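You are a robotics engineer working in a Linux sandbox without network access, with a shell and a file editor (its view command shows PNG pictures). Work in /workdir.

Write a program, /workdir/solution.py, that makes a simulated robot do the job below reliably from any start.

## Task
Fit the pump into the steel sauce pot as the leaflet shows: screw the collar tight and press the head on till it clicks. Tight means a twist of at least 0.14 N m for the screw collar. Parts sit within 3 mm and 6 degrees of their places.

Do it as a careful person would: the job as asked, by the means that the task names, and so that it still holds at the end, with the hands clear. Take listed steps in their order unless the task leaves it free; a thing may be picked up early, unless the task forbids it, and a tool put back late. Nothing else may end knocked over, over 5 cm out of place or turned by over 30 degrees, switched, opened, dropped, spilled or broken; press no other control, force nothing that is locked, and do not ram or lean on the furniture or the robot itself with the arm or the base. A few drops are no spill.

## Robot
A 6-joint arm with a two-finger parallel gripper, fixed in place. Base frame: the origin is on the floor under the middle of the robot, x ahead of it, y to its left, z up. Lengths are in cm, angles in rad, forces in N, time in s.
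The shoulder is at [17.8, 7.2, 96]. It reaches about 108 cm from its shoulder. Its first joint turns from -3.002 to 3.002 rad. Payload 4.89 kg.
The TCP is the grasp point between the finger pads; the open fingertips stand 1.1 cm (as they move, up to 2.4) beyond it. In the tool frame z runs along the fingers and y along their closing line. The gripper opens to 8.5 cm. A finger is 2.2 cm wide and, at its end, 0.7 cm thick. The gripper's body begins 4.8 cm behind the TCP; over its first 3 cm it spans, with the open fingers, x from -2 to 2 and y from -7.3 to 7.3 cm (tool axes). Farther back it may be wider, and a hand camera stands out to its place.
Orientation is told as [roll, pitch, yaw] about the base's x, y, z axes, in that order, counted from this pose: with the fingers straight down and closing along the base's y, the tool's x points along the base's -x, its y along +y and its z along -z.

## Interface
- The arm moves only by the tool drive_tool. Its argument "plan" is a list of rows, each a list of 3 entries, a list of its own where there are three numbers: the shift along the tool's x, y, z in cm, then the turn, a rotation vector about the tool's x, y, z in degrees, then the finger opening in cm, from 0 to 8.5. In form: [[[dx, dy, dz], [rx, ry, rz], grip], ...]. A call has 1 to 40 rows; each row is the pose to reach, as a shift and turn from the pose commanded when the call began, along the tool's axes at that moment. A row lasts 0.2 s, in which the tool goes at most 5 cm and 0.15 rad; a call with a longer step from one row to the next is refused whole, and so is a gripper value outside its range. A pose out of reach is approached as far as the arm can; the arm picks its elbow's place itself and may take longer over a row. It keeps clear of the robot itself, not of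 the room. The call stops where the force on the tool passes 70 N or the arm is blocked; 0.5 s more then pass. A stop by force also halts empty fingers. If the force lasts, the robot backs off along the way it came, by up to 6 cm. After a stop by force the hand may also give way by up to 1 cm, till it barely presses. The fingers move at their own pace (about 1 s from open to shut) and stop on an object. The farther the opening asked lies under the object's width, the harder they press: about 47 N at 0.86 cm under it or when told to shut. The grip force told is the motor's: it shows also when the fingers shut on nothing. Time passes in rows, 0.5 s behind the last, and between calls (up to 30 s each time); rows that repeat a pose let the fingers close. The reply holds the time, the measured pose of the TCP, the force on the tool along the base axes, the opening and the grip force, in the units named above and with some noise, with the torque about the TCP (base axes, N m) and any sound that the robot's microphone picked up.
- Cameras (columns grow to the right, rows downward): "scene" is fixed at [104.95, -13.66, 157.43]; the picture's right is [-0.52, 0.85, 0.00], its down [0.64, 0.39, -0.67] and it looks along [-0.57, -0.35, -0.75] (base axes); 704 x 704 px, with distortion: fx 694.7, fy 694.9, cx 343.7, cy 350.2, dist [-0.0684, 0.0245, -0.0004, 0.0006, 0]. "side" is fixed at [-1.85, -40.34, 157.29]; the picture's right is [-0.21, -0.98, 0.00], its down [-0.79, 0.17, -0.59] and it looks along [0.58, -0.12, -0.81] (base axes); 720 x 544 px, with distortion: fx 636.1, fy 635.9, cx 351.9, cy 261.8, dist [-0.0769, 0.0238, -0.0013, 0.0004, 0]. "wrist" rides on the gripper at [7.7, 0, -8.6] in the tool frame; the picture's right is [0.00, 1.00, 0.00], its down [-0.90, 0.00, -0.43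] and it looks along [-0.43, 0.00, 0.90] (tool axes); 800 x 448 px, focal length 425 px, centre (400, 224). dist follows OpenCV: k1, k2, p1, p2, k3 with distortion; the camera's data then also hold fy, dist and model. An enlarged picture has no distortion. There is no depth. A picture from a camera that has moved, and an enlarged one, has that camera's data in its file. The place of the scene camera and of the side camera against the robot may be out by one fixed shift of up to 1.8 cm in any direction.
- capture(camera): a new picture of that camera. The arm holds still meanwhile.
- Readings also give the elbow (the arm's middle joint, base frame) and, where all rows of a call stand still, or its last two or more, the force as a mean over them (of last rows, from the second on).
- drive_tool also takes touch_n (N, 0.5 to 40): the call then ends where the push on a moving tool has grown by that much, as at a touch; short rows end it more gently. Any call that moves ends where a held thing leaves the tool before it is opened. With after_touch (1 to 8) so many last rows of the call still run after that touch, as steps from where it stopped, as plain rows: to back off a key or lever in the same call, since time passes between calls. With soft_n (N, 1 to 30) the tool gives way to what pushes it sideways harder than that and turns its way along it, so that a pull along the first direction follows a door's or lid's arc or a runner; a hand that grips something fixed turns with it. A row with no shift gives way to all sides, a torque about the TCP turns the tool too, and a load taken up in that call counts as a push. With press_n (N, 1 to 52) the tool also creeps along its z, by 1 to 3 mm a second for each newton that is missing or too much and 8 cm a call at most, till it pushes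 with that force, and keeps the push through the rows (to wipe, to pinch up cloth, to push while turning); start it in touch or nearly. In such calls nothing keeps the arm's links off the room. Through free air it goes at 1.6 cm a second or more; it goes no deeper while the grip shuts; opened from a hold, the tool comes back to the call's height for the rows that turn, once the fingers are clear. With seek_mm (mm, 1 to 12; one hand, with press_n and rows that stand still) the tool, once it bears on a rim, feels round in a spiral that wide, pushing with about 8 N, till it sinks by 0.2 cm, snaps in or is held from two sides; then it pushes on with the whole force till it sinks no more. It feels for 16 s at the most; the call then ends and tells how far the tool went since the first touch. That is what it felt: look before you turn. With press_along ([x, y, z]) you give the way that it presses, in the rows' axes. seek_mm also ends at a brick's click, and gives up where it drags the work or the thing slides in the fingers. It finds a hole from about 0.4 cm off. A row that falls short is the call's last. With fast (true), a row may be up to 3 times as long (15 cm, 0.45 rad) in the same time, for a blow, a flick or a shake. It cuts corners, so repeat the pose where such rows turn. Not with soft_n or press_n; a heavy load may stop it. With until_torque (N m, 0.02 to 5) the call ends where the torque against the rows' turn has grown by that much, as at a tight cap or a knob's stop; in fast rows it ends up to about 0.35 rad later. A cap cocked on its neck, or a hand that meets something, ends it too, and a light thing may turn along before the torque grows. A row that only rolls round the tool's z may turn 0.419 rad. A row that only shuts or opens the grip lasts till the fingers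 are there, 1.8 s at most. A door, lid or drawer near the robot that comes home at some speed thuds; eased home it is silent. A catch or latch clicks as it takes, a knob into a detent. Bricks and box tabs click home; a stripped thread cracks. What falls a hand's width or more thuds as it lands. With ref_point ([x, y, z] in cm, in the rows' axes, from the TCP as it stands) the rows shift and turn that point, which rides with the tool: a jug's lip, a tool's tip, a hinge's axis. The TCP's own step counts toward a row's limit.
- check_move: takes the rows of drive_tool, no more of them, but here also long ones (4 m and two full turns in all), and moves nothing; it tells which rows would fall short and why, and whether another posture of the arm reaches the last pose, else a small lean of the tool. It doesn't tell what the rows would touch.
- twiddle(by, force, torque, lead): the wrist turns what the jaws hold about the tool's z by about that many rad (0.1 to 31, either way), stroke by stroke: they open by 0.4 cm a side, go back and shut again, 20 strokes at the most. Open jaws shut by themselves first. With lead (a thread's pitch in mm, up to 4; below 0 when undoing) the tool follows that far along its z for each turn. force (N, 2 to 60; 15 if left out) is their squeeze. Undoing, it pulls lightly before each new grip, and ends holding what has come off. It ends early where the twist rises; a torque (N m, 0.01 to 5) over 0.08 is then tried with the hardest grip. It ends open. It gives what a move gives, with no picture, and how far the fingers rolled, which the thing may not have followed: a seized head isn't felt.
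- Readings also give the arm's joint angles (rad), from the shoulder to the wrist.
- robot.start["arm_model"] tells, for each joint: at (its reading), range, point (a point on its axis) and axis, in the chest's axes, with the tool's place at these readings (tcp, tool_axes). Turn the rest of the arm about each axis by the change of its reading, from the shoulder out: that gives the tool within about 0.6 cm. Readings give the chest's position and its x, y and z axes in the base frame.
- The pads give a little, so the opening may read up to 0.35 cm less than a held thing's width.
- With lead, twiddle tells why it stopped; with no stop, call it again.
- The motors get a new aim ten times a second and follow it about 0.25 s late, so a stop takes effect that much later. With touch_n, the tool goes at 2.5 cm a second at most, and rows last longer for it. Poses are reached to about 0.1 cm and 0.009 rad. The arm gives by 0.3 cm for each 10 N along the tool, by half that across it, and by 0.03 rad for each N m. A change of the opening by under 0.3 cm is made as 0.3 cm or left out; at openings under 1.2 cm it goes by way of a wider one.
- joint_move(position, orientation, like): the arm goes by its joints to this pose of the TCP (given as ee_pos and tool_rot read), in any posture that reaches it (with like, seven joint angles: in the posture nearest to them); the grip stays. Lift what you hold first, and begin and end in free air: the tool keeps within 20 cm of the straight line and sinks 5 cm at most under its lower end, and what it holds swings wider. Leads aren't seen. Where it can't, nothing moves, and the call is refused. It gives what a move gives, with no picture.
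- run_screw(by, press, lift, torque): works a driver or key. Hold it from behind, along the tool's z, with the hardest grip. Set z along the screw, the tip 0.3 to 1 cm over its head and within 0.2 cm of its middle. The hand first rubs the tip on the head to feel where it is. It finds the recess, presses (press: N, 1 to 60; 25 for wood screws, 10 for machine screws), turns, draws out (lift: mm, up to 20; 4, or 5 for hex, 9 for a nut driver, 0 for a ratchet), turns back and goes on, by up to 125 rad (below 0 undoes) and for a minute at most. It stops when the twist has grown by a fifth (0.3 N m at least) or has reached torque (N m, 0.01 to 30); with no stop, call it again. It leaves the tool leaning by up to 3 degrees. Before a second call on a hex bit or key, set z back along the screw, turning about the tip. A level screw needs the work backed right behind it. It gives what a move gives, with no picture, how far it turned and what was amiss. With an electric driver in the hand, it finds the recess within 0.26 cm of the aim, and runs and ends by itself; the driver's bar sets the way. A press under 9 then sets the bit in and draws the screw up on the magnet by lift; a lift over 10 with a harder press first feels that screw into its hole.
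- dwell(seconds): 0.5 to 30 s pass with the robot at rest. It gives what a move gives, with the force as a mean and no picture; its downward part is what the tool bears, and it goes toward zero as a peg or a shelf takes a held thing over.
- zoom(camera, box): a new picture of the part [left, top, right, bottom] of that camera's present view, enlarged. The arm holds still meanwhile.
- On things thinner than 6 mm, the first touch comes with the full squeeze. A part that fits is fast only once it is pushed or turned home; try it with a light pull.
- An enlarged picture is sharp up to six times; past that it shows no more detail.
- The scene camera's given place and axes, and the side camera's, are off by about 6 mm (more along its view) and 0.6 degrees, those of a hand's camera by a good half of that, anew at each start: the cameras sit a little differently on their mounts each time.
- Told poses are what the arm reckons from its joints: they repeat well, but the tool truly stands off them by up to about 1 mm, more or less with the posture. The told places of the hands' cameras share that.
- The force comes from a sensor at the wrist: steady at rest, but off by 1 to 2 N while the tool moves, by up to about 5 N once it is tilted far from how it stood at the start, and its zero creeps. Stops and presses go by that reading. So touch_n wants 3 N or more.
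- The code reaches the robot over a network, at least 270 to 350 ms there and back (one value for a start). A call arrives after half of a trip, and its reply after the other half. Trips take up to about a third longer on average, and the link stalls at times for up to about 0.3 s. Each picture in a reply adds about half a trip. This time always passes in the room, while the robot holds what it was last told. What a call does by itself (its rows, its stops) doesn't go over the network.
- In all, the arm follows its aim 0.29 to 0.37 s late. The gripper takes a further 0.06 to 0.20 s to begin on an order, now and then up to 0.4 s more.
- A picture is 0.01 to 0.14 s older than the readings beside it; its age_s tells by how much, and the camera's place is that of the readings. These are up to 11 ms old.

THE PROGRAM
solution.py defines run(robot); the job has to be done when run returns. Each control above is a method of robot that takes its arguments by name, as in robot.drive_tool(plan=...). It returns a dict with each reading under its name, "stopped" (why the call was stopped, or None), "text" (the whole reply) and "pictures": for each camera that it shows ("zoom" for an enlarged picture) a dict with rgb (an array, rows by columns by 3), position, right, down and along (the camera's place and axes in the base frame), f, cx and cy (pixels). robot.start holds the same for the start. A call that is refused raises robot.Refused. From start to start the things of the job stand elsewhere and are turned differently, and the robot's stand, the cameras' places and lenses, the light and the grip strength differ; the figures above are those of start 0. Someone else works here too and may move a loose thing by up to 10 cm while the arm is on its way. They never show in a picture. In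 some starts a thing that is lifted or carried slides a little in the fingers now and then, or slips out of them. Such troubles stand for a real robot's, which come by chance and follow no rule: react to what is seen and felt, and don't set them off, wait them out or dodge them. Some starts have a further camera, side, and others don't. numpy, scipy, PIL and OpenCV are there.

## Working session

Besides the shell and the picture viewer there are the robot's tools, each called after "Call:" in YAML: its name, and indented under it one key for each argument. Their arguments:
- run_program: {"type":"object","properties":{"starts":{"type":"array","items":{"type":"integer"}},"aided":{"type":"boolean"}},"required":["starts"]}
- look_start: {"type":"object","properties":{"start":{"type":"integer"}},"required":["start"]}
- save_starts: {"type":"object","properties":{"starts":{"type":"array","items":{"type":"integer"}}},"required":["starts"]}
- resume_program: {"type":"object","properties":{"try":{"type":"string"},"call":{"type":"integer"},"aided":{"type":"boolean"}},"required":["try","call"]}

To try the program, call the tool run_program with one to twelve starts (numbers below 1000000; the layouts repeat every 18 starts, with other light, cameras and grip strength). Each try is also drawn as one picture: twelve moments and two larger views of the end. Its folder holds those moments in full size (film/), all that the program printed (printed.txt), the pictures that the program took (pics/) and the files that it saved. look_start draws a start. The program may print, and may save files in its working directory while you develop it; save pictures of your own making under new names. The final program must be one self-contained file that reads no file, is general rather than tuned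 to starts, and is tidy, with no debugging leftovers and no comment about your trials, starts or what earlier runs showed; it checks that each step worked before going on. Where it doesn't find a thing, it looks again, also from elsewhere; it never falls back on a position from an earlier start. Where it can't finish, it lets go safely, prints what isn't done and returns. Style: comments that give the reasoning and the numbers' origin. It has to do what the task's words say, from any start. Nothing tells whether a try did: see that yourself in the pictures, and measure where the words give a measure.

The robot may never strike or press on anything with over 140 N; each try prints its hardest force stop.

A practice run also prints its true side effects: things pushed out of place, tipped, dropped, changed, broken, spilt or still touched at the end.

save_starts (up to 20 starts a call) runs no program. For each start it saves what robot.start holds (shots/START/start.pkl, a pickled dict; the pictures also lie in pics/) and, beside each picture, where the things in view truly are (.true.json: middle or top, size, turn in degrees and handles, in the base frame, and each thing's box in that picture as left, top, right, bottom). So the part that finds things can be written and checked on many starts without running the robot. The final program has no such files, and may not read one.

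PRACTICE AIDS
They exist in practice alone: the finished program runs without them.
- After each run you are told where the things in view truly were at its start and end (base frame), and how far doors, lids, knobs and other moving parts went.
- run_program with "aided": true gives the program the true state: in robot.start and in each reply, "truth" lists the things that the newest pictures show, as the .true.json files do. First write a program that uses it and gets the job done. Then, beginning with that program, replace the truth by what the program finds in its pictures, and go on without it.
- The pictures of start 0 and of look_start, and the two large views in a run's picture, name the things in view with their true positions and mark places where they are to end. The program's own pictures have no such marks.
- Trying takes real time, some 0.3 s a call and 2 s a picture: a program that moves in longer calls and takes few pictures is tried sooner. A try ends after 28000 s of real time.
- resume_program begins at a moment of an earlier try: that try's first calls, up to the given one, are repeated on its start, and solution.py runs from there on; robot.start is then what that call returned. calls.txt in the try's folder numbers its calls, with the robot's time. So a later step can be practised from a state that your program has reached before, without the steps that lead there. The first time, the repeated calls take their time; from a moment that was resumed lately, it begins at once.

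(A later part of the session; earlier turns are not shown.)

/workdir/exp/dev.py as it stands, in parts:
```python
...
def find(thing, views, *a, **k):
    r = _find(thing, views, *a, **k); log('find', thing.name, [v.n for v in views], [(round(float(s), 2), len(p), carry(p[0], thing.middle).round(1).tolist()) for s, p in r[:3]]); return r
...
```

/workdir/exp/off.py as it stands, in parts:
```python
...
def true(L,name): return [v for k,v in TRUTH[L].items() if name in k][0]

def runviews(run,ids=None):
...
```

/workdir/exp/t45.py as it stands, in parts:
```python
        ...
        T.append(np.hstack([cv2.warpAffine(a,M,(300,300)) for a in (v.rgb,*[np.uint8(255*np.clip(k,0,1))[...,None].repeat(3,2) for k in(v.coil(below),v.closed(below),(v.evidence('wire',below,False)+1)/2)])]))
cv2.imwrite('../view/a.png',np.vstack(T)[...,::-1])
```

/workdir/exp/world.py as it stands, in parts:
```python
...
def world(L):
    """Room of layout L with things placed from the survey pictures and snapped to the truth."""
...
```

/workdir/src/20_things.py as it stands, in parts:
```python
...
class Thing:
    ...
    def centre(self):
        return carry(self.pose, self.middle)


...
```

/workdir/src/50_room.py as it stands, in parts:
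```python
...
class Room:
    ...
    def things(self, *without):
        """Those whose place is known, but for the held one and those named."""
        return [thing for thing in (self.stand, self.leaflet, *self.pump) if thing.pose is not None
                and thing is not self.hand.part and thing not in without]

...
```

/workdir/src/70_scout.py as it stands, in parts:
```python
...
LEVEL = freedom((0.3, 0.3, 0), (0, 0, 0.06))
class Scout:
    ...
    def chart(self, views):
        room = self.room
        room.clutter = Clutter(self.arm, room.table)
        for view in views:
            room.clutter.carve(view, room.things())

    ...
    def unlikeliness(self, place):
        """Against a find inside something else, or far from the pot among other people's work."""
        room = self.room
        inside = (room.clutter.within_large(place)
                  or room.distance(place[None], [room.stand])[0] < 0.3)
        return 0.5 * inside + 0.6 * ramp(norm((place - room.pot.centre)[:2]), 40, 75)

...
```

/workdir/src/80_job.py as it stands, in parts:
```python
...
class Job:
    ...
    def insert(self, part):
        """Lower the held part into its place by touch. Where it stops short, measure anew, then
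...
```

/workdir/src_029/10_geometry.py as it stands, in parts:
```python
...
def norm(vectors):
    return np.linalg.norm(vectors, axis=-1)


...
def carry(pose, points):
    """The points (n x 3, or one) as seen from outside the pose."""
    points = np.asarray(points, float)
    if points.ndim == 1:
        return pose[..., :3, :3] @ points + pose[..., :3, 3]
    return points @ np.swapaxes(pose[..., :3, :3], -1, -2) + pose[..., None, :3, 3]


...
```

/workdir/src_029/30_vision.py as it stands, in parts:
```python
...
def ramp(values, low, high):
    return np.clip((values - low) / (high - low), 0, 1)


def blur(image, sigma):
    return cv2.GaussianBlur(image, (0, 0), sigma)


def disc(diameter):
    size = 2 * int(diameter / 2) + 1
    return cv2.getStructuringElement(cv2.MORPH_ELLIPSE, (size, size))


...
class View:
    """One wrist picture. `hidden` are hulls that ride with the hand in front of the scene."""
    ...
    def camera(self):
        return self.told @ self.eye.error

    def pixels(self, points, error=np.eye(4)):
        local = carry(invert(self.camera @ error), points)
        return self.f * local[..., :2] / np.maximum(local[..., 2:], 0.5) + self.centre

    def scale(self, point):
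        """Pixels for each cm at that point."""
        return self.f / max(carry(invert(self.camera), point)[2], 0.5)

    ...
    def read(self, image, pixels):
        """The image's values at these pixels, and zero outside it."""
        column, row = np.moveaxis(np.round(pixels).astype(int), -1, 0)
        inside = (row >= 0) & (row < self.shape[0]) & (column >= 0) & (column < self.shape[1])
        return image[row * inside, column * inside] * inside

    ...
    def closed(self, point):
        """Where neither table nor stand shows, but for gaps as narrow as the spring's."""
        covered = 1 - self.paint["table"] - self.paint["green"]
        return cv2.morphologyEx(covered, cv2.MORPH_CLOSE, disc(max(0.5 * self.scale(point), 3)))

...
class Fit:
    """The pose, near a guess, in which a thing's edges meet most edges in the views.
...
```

```bash
cd /workdir/exp && cat > t46.py <<'E'
from world import *
import re
cv2.setNumThreads(1)
half=int(sys.argv[1])
runs=[os.path.basename(d) for d in sorted(glob.glob('/workdir/runs/*')) if os.path.exists(d+'/v005.pkl') and os.path.exists(d+'/state.pkl') and d.split('/')[-1][:3] in('018','023','024','025','026','028','039','041','046','015')]
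old=View.evidence
def mk(kind):
    def ev(self,colour,point,on_steel):
        if colour!='wire' or on_steel or kind==0: return old(self,colour,point,on_steel)
        coil=self.coil(point); closed=self.closed(point)
        wide=cv2.morphologyEx(coil,cv2.MORPH_OPEN,disc(max(0.5*self.scale(point),5)))
        if kind==1: return np.maximum(closed,wide)*(1.5+0.5*blur(coil,1.5))-1
        if kind==2: return np.maximum(closed,wide)*(1+blur(coil,1.5))-1
        if kind==3: return closed+blur(coil,1.5)-1
    return ev
for L in range(half,18,2):
    room,sc,pl,_=world(L); spring=room.parts[1]; P=spring.centre.copy()
    for run in runs:
        if int(run.split('start')[1])%18!=L: continue
        eye,V,st=runviews(run,[1,2,3,4,5]); views=[V[i] for i in range(1,6)]
        spring.pose=None; sc.chart(views); out=[]
        for kind in range(4):
            View.evidence=mk(kind); known=room.things(room.stand); leads=[]
            for score,poses in find(spring,views,room.table,sc.on_table,known)[:4]:
                fit=max([Fit(spring,p,views,LEVEL,known) for p in poses],key=lambda f:f.quality)
                c=carry(fit.pose,spring.middle)
                leads.append((score+fit.quality-.5-sc.unlikeliness(c),score,norm(c-P)<2))
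            t=max([l for l in leads if l[2]],default=(0,0)); f=max([l for l in leads if not l[2]],default=(0,0))
            out.append(f'{t[1]:.2f} {t[0]:.2f}/{f[0]:5.2f}')
        print(L,run[:3],run[9:].ljust(5),' | '.join(out),flush=True)
E
(OMP_NUM_THREADS=1 python3 t46.py 0 > t46_0.txt 2>&1 &) ; OMP_NUM_THREADS=1 timeout 570 python3 t46.py 1 > t46_1.txt 2>&1; cat t46_0.txt t46_1.txt
```

```text
0 015 0     0.81 0.80/ 0.21 | 0.83 0.82/ 0.21 | 0.73 0.72/ 0.16 | 0.74 0.73/ 0.28
0 023 108   0.85 0.82/ 0.20 | 0.87 0.83/ 0.19 | 0.76 0.72/ 0.25 | 0.77 0.74/ 0.26
0 025 126   0.79 0.80/ 0.27 | 0.91 0.92/ 0.14 | 0.79 0.81/ 0.27 | 0.74 0.75/ 0.27
0 028 144   0.74 0.74/ 0.15 | 0.88 0.89/ 0.18 | 0.79 0.79/ 0.11 | 0.74 0.74/ 0.32
0 039 20016 0.84 0.94/ 0.17 | 1.05 1.15/ 0.20 | 0.99 1.09/ 0.15 | 0.91 1.01/ 0.26
0 041 30006 0.92 1.04/ 0.23 | 1.03 1.15/ 0.23 | 0.94 1.07/ 0.23 | 0.92 1.05/ 0.23
2 018 2     0.82 0.97/ 0.21 | 0.97 1.12/ 0.22 | 0.88 1.03/ 0.12 | 0.85 1.00/ 0.25
2 023 110   0.89 0.98/ 0.42 | 0.90 0.99/ 0.42 | 0.76 0.85/ 0.37 | 0.77 0.85/ 0.36
2 025 128   0.87 0.93/ 0.24 | 0.91 0.97/ 0.17 | 0.77 0.83/ 0.26 | 0.78 0.83/ 0.25
2 028 146   1.00 1.12/ 0.21 | 1.02 1.14/ 0.21 | 0.88 1.00/ 0.22 | 0.88 1.00/ 0.22
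2 039 20000 0.91 0.95/ 0.32 | 0.93 0.97/ 0.32 | 0.79 0.83/ 0.25 | 0.81 0.85/ 0.25
2 041 30008 0.96 1.16/ 0.25 | 1.02 1.22/ 0.26 | 0.95 1.16/ 0.23 | 0.94 1.15/ 0.26
4 015 4     0.46 0.25/ 0.30 | 0.48 0.27/ 0.25 | 0.39 0.18/ 0.14 | 0.40 0.20/ 0.25
4 018 4     0.46 0.24/ 0.22 | 0.48 0.25/ 0.25 | 0.38 0.16/ 0.25 | 0.40 0.18/ 0.25
4 024 112   0.58 0.43/ 0.40 | 0.70 0.55/ 0.31 | 0.66 0.51/ 0.28 | 0.64 0.48/ 0.19
4 025 130   0.50 0.42/ 0.19 | 0.63 0.55/ 0.18 | 0.60 0.52/ 0.19 | 0.57 0.49/ 0.19
4 028 148   0.51 0.43/ 0.20 | 0.77 0.74/ 0.19 | 0.76 0.73/ 0.20 | 0.65 0.62/ 0.19
4 041 30010 0.43 0.35/ 0.27 | 0.61 0.52/ 0.28 | 0.61 0.52/ 0.24 | 0.55 0.46/ 0.22
4 046 7222  0.00 0.00/ 0.26 | 0.66 0.63/ 0.26 | 0.66 0.63/ 0.21 | 0.58 0.55/ 0.20
6 018 6     0.79 0.79/ 0.42 | 0.86 0.86/ 0.39 | 0.77 0.77/ 0.37 | 0.77 0.78/ 0.35
6 024 114   0.98 1.22/ 0.33 | 1.16 1.40/ 0.35 | 1.09 1.34/ 0.27 | 1.04 1.28/ 0.27
6 026 132   0.83 0.85/ 0.14 | 0.85 0.87/ 0.14 | 0.73 0.74/ 0.09 | 0.75 0.76/ 0.15
8 015 8     0.83 0.84/ 0.17 | 0.89 0.90/ 0.18 | 0.76 0.78/ 0.18 | 0.80 0.81/ 0.18
8 024 116   0.94 1.04/ 0.06 | 0.95 1.05/ 0.06 | 0.77 0.87/ 0.09 | 0.78 0.89/ 0.04
8 026 134   0.93 1.20/ 0.42 | 0.99 1.25/ 0.42 | 0.90 1.16/ 0.37 | 0.90 1.17/ 0.36
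10 018 10    0.92 1.07/ 0.47 | 1.18 1.32/ 0.46 | 1.12 1.27/ 0.11 | 1.03 1.17/ 0.09
10 023 100   0.92 0.95/ 0.19 | 1.00 1.03/ 0.23 | 0.90 0.93/ 0.14 | 0.91 0.94/ 0.12
10 024 118   0.94 1.09/ 0.16 | 1.09 1.24/ 0.16 | 1.00 1.14/ 0.15 | 0.96 1.11/ 0.15
10 026 136   0.80 0.88/ 0.11 | 0.84 0.92/ 0.25 | 0.73 0.80/ 0.25 | 0.74 0.81/ 0.21
10 039 20008 0.83 0.96/ 0.13 | 0.89 1.02/ 0.15 | 0.77 0.90/ 0.11 | 0.78 0.91/ 0.13
12 018 12    0.94 1.15/ 0.44 | 1.04 1.24/ 0.45 | 0.96 1.17/ 0.43 | 0.93 1.14/ 0.42
12 023 102   1.00 1.33/ 0.41 | 1.17 1.50/ 0.41 | 1.12 1.45/ 0.37 | 1.04 1.37/ 0.38
12 025 120   1.06 1.34/ 0.41 | 1.17 1.45/ 0.40 | 1.11 1.40/ 0.39 | 1.07 1.35/ 0.38
12 026 138   0.99 1.22/ 0.39 | 1.09 1.32/ 0.39 | 1.03 1.25/ 0.32 | 1.01 1.23/ 0.33
12 039 20010 0.83 1.12/ 0.39 | 1.01 1.29/ 0.39 | 0.96 1.24/ 0.40 | 0.88 1.17/ 0.39
12 041 30000 1.03 1.32/ 0.45 | 1.06 1.36/ 0.44 | 0.97 1.27/ 0.41 | 0.98 1.27/ 0.41
14 018 14    0.96 1.18/ 0.32 | 0.98 1.20/ 0.29 | 0.86 1.08/ 0.33 | 0.88 1.10/ 0.32
14 023 104   1.01 1.21/ 0.33 | 1.08 1.29/ 0.28 | 0.96 1.17/ 0.22 | 0.96 1.17/ 0.21
14 025 122   1.10 1.36/ 0.39 | 1.20 1.46/ 0.28 | 1.09 1.35/ 0.18 | 1.07 1.33/ 0.13
14 028 140   1.04 1.26/ 0.40 | 1.08 1.29/ 0.24 | 0.95 1.16/ 0.18 | 0.96 1.17/ 0.39
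14 039 20012 0.88 1.03/ 0.31 | 0.92 1.07/ 0.31 | 0.84 0.99/ 0.26 | 0.84 0.99/ 0.33
14 041 30002 0.84 1.00/ 0.26 | 0.85 1.02/ 0.24 | 0.79 0.95/ 0.22 | 0.80 0.96/ 0.19
16 023 106   1.04 1.17/ 0.27 | 1.16 1.29/ 0.14 | 1.06 1.19/ 0.26 | 1.03 1.16/ 0.26
16 025 124   1.04 1.27/ 0.36 | 1.12 1.35/ 0.36 | 1.01 1.25/ 0.36 | 1.00 1.24/ 0.36
16 028 142   1.03 1.27/ 0.35 | 1.05 1.29/ 0.35 | 0.91 1.15/ 0.35 | 0.93 1.16/ 0.35
16 041 30004 1.02 1.26/ 0.39 | 1.08 1.31/ 0.39 | 0.97 1.21/ 0.40 | 0.97 1.21/ 0.40
1 018 1     0.99 1.04/ 0.22 | 1.01 1.05/ 0.14 | 0.89 0.93/ 0.22 | 0.90 0.94/ 0.22
1 023 109   1.07 1.18/ 0.35 | 1.12 1.24/ 0.15 | 1.01 1.12/ 0.12 | 1.00 1.11/ 0.35
1 025 127   1.06 1.25/ 0.07 | 1.11 1.30/ 0.06 | 1.01 1.19/ 0.05 | 1.02 1.20/ 0.31
1 028 145   1.04 1.21/ 0.12 | 1.05 1.23/ 0.11 | 0.91 1.09/ 0.09 | 0.92 1.10/ 0.33
1 041 30007 0.97 1.06/ 0.19 | 0.96 1.05/ 0.19 | 0.78 0.87/ 0.19 | 0.80 0.89/ 0.19
3 018 3     0.62 0.83/ 0.20 | 0.62 0.83/ 0.20 | 0.50 0.71/ 0.17 | 0.51 0.72/ 0.17
3 023 111   0.48 0.52/ 0.41 | 0.49 0.53/ 0.41 | 0.39 0.43/ 0.20 | 0.00 0.00/ 0.20
3 025 129   0.74 0.91/ 0.13 | 0.78 0.94/ 0.14 | 0.67 0.84/ 0.14 | 0.69 0.86/ 0.14
3 028 147   0.68 0.74/ 0.16 | 0.71 0.77/ 0.16 | 0.59 0.65/ 0.16 | 0.60 0.66/ 0.16
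3 039 20001 0.73 0.74/ 0.20 | 0.80 0.80/ 0.21 | 0.70 0.71/ 0.19 | 0.70 0.70/ 0.19
3 041 30009 0.75 0.92/ 0.10 | 0.78 0.94/ 0.10 | 0.69 0.85/ 0.25 | 0.70 0.87/ 0.25
5 015 5     1.04 1.28/ 0.43 | 1.16 1.39/ 0.41 | 1.08 1.31/ 0.33 | 1.04 1.27/ 0.34
5 024 113   1.00 1.20/ 0.43 | 1.04 1.24/ 0.42 | 0.93 1.12/ 0.36 | 0.93 1.12/ 0.36
5 025 131   0.88 0.99/ 0.45 | 0.91 1.02/ 0.44 | 0.80 0.91/ 0.35 | 0.81 0.92/ 0.35
5 028 149   0.95 1.02/ 0.37 | 1.00 1.07/ 0.16 | 0.87 0.94/ 0.36 | 0.88 0.96/ 0.36
5 041 30011 0.95 1.18/ 0.33 | 1.04 1.28/ 0.14 | 0.97 1.20/ 0.33 | 0.95 1.19/ 0.33
7 018 7     1.05 1.33/ 0.32 | 1.17 1.45/ 0.32 | 1.08 1.36/ 0.26 | 1.05 1.33/ 0.26
7 024 115   1.03 1.25/ 0.27 | 1.17 1.40/ 0.27 | 1.09 1.31/ 0.22 | 1.04 1.27/ 0.22
7 026 133   1.10 1.35/ 0.15 | 1.17 1.42/ 0.13 | 1.02 1.26/ 0.15 | 1.01 1.26/ 0.15
9 015 9     0.79 0.86/ 0.21 | 1.24 1.31/ 0.43 | 1.20 1.27/ 0.41 | 0.99 1.06/ 0.19
9 024 117   0.81 0.78/ 0.16 | 1.16 1.13/ 0.32 | 1.13 1.10/ 0.30 | 0.97 0.94/ 0.15
9 026 135   0.81 0.94/ 0.28 | 1.24 1.37/ 0.31 | 1.20 1.33/ 0.28 | 1.00 1.13/ 0.28
9 039 20007 0.74 0.80/ 0.21 | 1.14 1.20/ 0.32 | 1.11 1.17/ 0.29 | 0.94 1.00/ 0.18
```

```bash
cd /workdir/exp && cat > t47.py <<'E'
from world import *
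T=[]
for run in ('018_start4','023_start111'):
  eye,V,st=runviews(run,[1,2,3,4,5]); L=int(run.split('start')[1])%18
  P=np.array(true(L,'spring')['centre'])
  for i in range(1,6):
    v=V[i]; p=v.pixels(P)
    if v.read(v.free,p):
        M=np.array([[2.5,0,110-2.5*p[0]],[0,2.5,110-2.5*p[1]]])
        below=np.r_[v.camera[:2,3],75]
        coil=v.coil(below); closed=v.closed(below)
        wide=cv2.morphologyEx(coil,cv2.MORPH_OPEN,disc(max(0.5*v.scale(below),5)))
        T.append(np.hstack([cv2.warpAffine(a,M,(220,220)) for a in (v.rgb,*[np.uint8(255*np.clip(k,0,1))[...,None].repeat(3,2) for k in(coil,closed,np.maximum(closed,wide)*(1.5+0.5*blur(coil,1.5))/2)])]))
cv2.imwrite('../view/a.png',np.vstack(T)[...,::-1])
E
python3 t47.py
```

```text
(no output)
```

View /workdir/view/a.png

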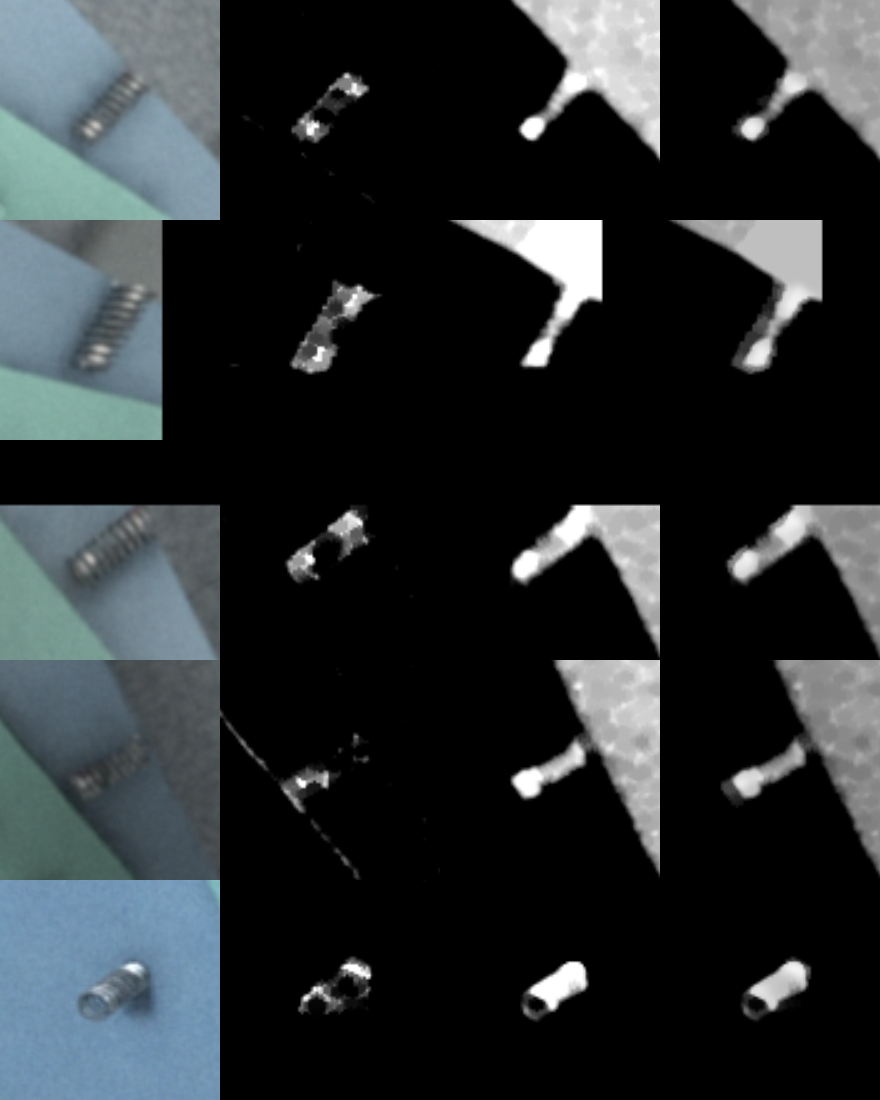

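```bash
cd /workdir/exp && grep -n "coil(\|closed(\|evidence(" ../src/*.py; python3 - <<'E'
s=open('t46.py').read()
a=s.index("        wide=cv2"); b=s.index("    return ev")
s=s[:a]+"""        k=disc(max(0.5*self.scale(point),5))
        if kind==1: return np.maximum(closed,cv2.morphologyEx(ramp(coil,0,0.4),cv2.MORPH_OPEN,k))*(1.5+0.5*blur(coil,1.5))-1
        if kind==2: return np.maximum(closed,cv2.morphologyEx(ramp(coil,0,0.2),cv2.MORPH_OPEN,k))*(1.5+0.5*blur(coil,1.5))-1
        if kind==3: return cv2.morphologyEx(np.maximum(closed,ramp(coil,0,0.3)),cv2.MORPH_OPEN,k)*(1.5+0.5*blur(coil,1.5))-1
"""+s[b:]
s=s.replace("for kind in range(4)","for kind in range(1,4)")
open('t46b.py','w').write(s)
E
while pgrep -f "t46.py" >/dev/null; do sleep 2; done; tail -n +22 t46_1.txt
(OMP_NUM_THREADS=1 python3 t46b.py 0 > t46b_0.txt 2>&1 &) ; (OMP_NUM_THREADS=1 python3 t46b.py 1 > t46b_1.txt 2>&1 &); sleep 560; wc -l t46b_?.txt
```

```text
../src/30_vision.py:130:    def coil(self, point):
../src/30_vision.py:139:    def closed(self, point):
../src/30_vision.py:144:    def evidence(self, colour, point, on_steel):
../src/30_vision.py:147:            return 2 * (self.coil(point) if colour == "wire" else self.paint[colour]) - 1
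../src/30_vision.py:149:            return self.closed(point) * (1.5 + 0.5 * blur(self.coil(point), 1.5)) - 1
../src/30_vision.py:157:        return 0.2 * sigma * blur(cv2.merge([self.coil(point), self.closed(point)]), sigma)
../src/30_vision.py:246:        maps.append({colour: view.evidence(colour, below, on_steel) * usable
9 026 135   0.81 0.94/ 0.28 | 1.24 1.37/ 0.31 | 1.20 1.33/ 0.28 | 1.00 1.13/ 0.28
9 039 20007 0.74 0.80/ 0.21 | 1.14 1.20/ 0.32 | 1.11 1.17/ 0.29 | 0.94 1.00/ 0.18
  46 t46b_0.txt
  32 t46b_1.txt
  78 total
```

```bash
cd /workdir/exp && while pgrep -f "python3 t46b.py" >/dev/null; do sleep 2; done 2>/dev/null & sleep 120; cd /workdir/exp; python3 - <<'E'
import re,numpy as np
def rd(fs):
    D={}
    for f in fs:
        for l in open(f):
            w=l.split(); D[(int(w[0]),w[1],w[2])]=np.array(re.findall(r'-?\d\.\d\d',l),float).reshape(-1,3)
    return D
A=rd(['t46_0.txt','t46_1.txt']); B=rd(['t46b_0.txt','t46b_1.txt'])
for k in B:
    if k[0] in(3,4) or B[k][:,1].min()<.75: print(k,(A[k][:2,1] if k in A else ''),B[k][:,1],B[k][:,2])
b=np.array(list(B.values())); print(len(b),'true mean',b[:,:,1].mean(0),'false mean/max',b[:,:,2].mean(0),b[:,:,2].max(0),'min margin',(b[:,:,1]-b[:,:,2]).min(0))
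a=np.array(list(A.values())); print(len(a),'true mean',a[:,:,1].mean(0),'false mean/max',a[:,:,2].mean(0),a[:,:,2].max(0))
E
```

```text
(4, '015', '4') [0.25 0.27] [0.33 0.39 0.36] [0.25 0.3  0.28]
(4, '018', '4') [0.24 0.25] [0.33 0.4  0.37] [0.27 0.31 0.3 ]
(4, '024', '112') [0.43 0.55] [0.7  0.77 0.74] [0.46 0.49 0.47]
(4, '025', '130') [0.42 0.55] [0.69 0.76 0.72] [0.4  0.45 0.43]
(4, '028', '148') [0.43 0.74] [0.83 0.87 0.85] [0.27 0.31 0.3 ]
(4, '041', '30010') [0.35 0.52] [0.63 0.67 0.65] [0.3  0.31 0.3 ]
(4, '046', '7222') [0.   0.63] [0.77 0.8  0.79] [0.28 0.28 0.28]
(3, '018', '3') [0.83 0.83] [0.86 0.88 0.87] [0.21 0.21 0.21]
(3, '023', '111') [0.52 0.53] [0.56 0.59 0.56] [0.41 0.41 0.41]
(3, '025', '129') [0.91 0.94] [1.05 1.09 1.08] [0.19 0.35 0.35]
(3, '028', '147') [0.74 0.77] [0.82 0.87 0.84] [0.24 0.27 0.25]
(3, '039', '20001') [0.74 0.8 ] [0.9  0.97 0.94] [0.21 0.2  0.2 ]
(3, '041', '30009') [0.92 0.94] [1.03 1.08 1.05] [0.15 0.25 0.22]
89 true mean [1.17280899 1.21348315 1.19067416] false mean/max [0.28179775 0.29707865 0.29247191] [0.53 0.52 0.57] min margin [0.06 0.09 0.07]
69 true mean [0.97289855 1.0757971  0.9826087  0.95405797] false mean/max [0.27463768 0.26318841 0.24289855 0.25623188] [0.47 0.46 0.43 0.42]
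```

```bash
cd /workdir/exp && cat t32.py mkcases.py; cat ed.py; ls -la *.pkl | grep -v cache | head
```

```text
from world import *
import copy
cases=pickle.load(open('cases.pkl','rb')); part,of=int(sys.argv[1]),int(sys.argv[2]); names=sys.argv[3] if len(sys.argv)>3 else None
S=pickle.load(open('/workdir/shots/0/start.pkl','rb')); hand=Hand(FakeRobot(S)); room=Room(hand); sc=Scout(room,S)
T={t.name:t for t in (room.stand,room.leaflet,*room.pump)}; ok=n=0; Q=[]; t0=time.time()
for k,c in list(enumerate(cases))[part::of]:
    if names and c['name'] not in names: continue
    if c['name']=='barrel' and c['truth']['tilt']==84 and k%8>1: continue
    eye,V,st=runviews(c['run'],c['views']); vs=[V[i] for i in c['views']]; room.table=st['table']
    for t in T.values(): t.pose=None; t.fitted=False
    for nme,p in c['others']: T[nme].pose=p
    for t in room.parts: t.fitted=room.over_pot(t,1)
    p=T[c['name']]; ctr=np.array(c['truth']['centre']); t=time.time()
    found=sc.search_near(p,ctr,vs) or sc.search_near(p,ctr,vs[-1:])
    r=any(sc.measure(p,poses,vs) for _,poses in found[:2]); n+=1
    if r:
        err=norm(carry(p.pose,(p.corners.max(0)+p.corners.min(0))/2)-ctr); tilt=np.degrees(angle_between(p.pose[:3,2],UP))
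        good=err<0.3 and min(abs(tilt-c['truth']['tilt']),abs(180-tilt-c['truth']['tilt']) if p.name=='spring' else 99)<7
    if r and good: ok+=1
    else: print(k,c['run'],c['views'],c['name'],'tilt',c['truth']['tilt'],'z',ctr[2],f'WRONG err{err:.2f} tilt{tilt:.0f}' if r else f'missed found{len(found)}',f'{time.time()-t:.0f}s',flush=True)
print(ok,'of',n,f'{time.time()-t0:.0f}s')
from off import *
cases=[]
for d in sorted(glob.glob('/workdir/runs/02[3-9]_start*')+glob.glob('/workdir/runs/03*_start*')):
    run=d.split('/')[-1]
    if not os.path.exists(d+'/state.pkl'): continue
    st=pickle.load(open(d+'/state.pkl','rb')); seen=set(); places={}
    for r in st['fits']:
        if r['free'].shape==LOOSE.shape and np.allclose(r['free'],LOOSE) and len(r['views'])==2 and (r['name'],*r['views']) not in seen:
            seen.add((r['name'],*r['views']))
            T=[[t for t in pickle.load(open(f'{d}/v{n:03d}.pkl','rb'))['truth'] or [] if r['name'] in t['name']] for n in r['views']]
            if not all(T): continue
            t=T[1][0]; key=(r['name'],*np.round(t['centre']).tolist()); places[key]=places.get(key,0)+1
            if norm(carry(r['guess'],THINGS[r['name']].middle)-t['centre'])<5 and places[key]<=2 and (t['tilt'] or len(cases)%3==0):
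                cases.append(dict(run=run,name=r['name'],views=r['views'],others=r['others'],truth=t))
pickle.dump(cases,open('cases.pkl','wb'))
import collections
print(len(cases),sorted(collections.Counter((c['name'],c['truth']['tilt']) for c in cases).items()))
import os; os.chdir('/workdir')
def _p(p): return p if '/' in p else [f'src/{f}' for f in sorted(os.listdir('src')) if f.startswith(p)][0]
def sub(p,old,new,n=1):
    p=_p(p); s=open(p).read(); assert s.count(old)>=1,(p,old); open(p,'w').write(s.replace(old,new) if n==0 else s.replace(old,new,n))
def cut(p,a,b,new):
    p=_p(p); s=open(p).read(); i=s.index(a); j=s.index(b,i) if b else len(s); open(p,'w').write(s[:i]+new+s[j:])
-rw-r--r-- 1 agent agent 248745 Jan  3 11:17 cases.pkl
-rw-r--r-- 1 agent agent 114873 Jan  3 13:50 heads.pkl
-rw-r--r-- 1 agent agent   1372 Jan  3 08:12 springs.pkl
```

```bash
cd /workdir && cp -r src src_043 && cd exp && sed -e "s#glob.glob('/workdir/runs/03\*_start\*')#glob.glob('/workdir/runs/0[34]*_start*')#" -e "s#and (t\['tilt'\] or len(cases)%3==0)#and r['name']=='spring'#" -e "s#cases.pkl#cases_spring.pkl#" mkcases.py > mkcases_s.py && python3 mkcases_s.py && sed -e "s#cases.pkl#cases_spring.pkl#" -e "s#if r and good: ok+=1#if r and good: ok+=1; Q.append(err)#" -e "s#^print(ok,#print(np.mean(Q).round(3),np.max(Q).round(3),ok,#" t32.py > t32s.py && (OMP_NUM_THREADS=1 python3 t32s.py 0 2 > a0.txt & OMP_NUM_THREADS=1 python3 t32s.py 1 2 > a1.txt; wait); cat a0.txt a1.txt
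python3 - <<'E'
import sys; sys.path.insert(0,'/workdir/exp'); from ed import *
sub('30','''            return self.closed(point) * (1.5 + 0.5 * blur(self.coil(point), 1.5)) - 1
''','''            # From the side much table shows through the coil, so a broad patch of even faint
            # stripes counts as covered, too.
            coil = self.coil(point)
            striped = cv2.morphologyEx(ramp(coil, 0, 0.25), cv2.MORPH_OPEN, self.pitch_disc(point))
            return np.maximum(self.closed(point), striped) * (1.5 + 0.5 * blur(coil, 1.5)) - 1
''')
sub('30','''    def coil(self, point):
        """Where there are stripes as fine as the spring's 0.4 cm pitch would be at that
        point. Closing less opening answers to them up to their outline, not to one edge."""
        kernel = disc(max(0.5 * self.scale(point), 5))
''','''    def pitch_disc(self, point, least=5):
        """A disc that just spans the spring's 0.4 cm pitch at that point."""
        return disc(max(0.5 * self.scale(point), least))

    def coil(self, point):
        """Where there are stripes as fine as the spring's would be at that point. Closing
        less opening answers to them up to their outline, not to one edge."""
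        kernel = self.pitch_disc(point)
''')
sub('30','''cv2.MORPH_CLOSE, disc(max(0.5 * self.scale(point), 3)))''','''cv2.MORPH_CLOSE, self.pitch_disc(point, 3))''')
E
cd /workdir/exp; (OMP_NUM_THREADS=1 python3 t32s.py 0 2 > b0.txt & OMP_NUM_THREADS=1 python3 t32s.py 1 2 > b1.txt; wait); cat b0.txt b1.txt; awk 'length>100' ../src/*.py
```

```text
Traceback (most recent call last):
  File "/workdir/exp/mkcases_s.py", line 7, in <module>
    for r in st['fits']:
             ~~^^^^^^^^
TypeError: 'NoneType' object is not iterable
cat: a0.txt: No such file or directory
cat: a1.txt: No such file or directory
python3.13: can't open file '/workdir/exp/t32s.py': [Errno 2] No such file or directory
python3.13: can't open file '/workdir/exp/t32s.py': [Errno 2] No such file or directory
```

```bash
cd /workdir/exp && sed -i "s#for r in st\['fits'\]:#for r in st['fits'] or []:#" mkcases_s.py && python3 mkcases_s.py && sed -e "s#cases.pkl#cases_spring.pkl#" -e "s#if r and good: ok+=1#if r and good: ok+=1; Q.append(err)#" -e "s#^print(ok,#print(np.mean(Q).round(3),np.max(Q).round(3),ok,#" t32.py > t32s.py
(OMP_NUM_THREADS=1 python3 t32s.py 0 2 > b0.txt & OMP_NUM_THREADS=1 python3 t32s.py 1 2 > b1.txt; wait); echo NEW; cat b0.txt b1.txt
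cd /workdir; cp src/30_vision.py /tmp/new30.py; cp src_043/30_vision.py src/; cd exp
(OMP_NUM_THREADS=1 python3 t32s.py 0 2 > a0.txt & OMP_NUM_THREADS=1 python3 t32s.py 1 2 > a1.txt & sleep 15; cp /tmp/new30.py /workdir/src/30_vision.py; wait); echo OLD; cat a0.txt a1.txt; diff -r /workdir/src /workdir/src_043
```

```text
118 [(('spring', 0), 89), (('spring', 90), 29)]
NEW
20 024_start114 [46, 47] spring tilt 90 z 74.8 WRONG err0.38 tilt90 3s
60 027_start137 [13, 14] spring tilt 90 z 74.8 WRONG err0.43 tilt84 5s
0.11 0.216 57 of 59 65s
0.101 0.254 59 of 59 61s
OLD
20 024_start114 [46, 47] spring tilt 90 z 74.8 WRONG err0.39 tilt90 3s
60 027_start137 [13, 14] spring tilt 90 z 74.8 WRONG err0.53 tilt88 5s
0.11 0.216 57 of 59 62s
0.1 0.235 59 of 59 57s
diff -r /workdir/src/30_vision.py /workdir/src_043/30_vision.py
130,133d129
<     def pitch_disc(self, point, least=5):
<         """A disc that just spans the spring's 0.4 cm pitch at that point."""
<         return disc(max(0.5 * self.scale(point), least))
< 
135,137c131,133
<         """Where there are stripes as fine as the spring's would be at that point. Closing
<         less opening answers to them up to their outline, not to one edge."""
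<         kernel = self.pitch_disc(point)
---
>         """Where there are stripes as fine as the spring's 0.4 cm pitch would be at that
>         point. Closing less opening answers to them up to their outline, not to one edge."""
>         kernel = disc(max(0.5 * self.scale(point), 5))
146c142
<         return cv2.morphologyEx(covered, cv2.MORPH_CLOSE, self.pitch_disc(point, 3))
---
>         return cv2.morphologyEx(covered, cv2.MORPH_CLOSE, disc(max(0.5 * self.scale(point), 3)))
153,157c149
<             # From the side much table shows through the coil, so a broad patch of even faint
<             # stripes counts as covered, too.
<             coil = self.coil(point)
<             striped = cv2.morphologyEx(ramp(coil, 0, 0.25), cv2.MORPH_OPEN, self.pitch_disc(point))
<             return np.maximum(self.closed(point), striped) * (1.5 + 0.5 * blur(coil, 1.5)) - 1
---
>             return self.closed(point) * (1.5 + 0.5 * blur(self.coil(point), 1.5)) - 1
```

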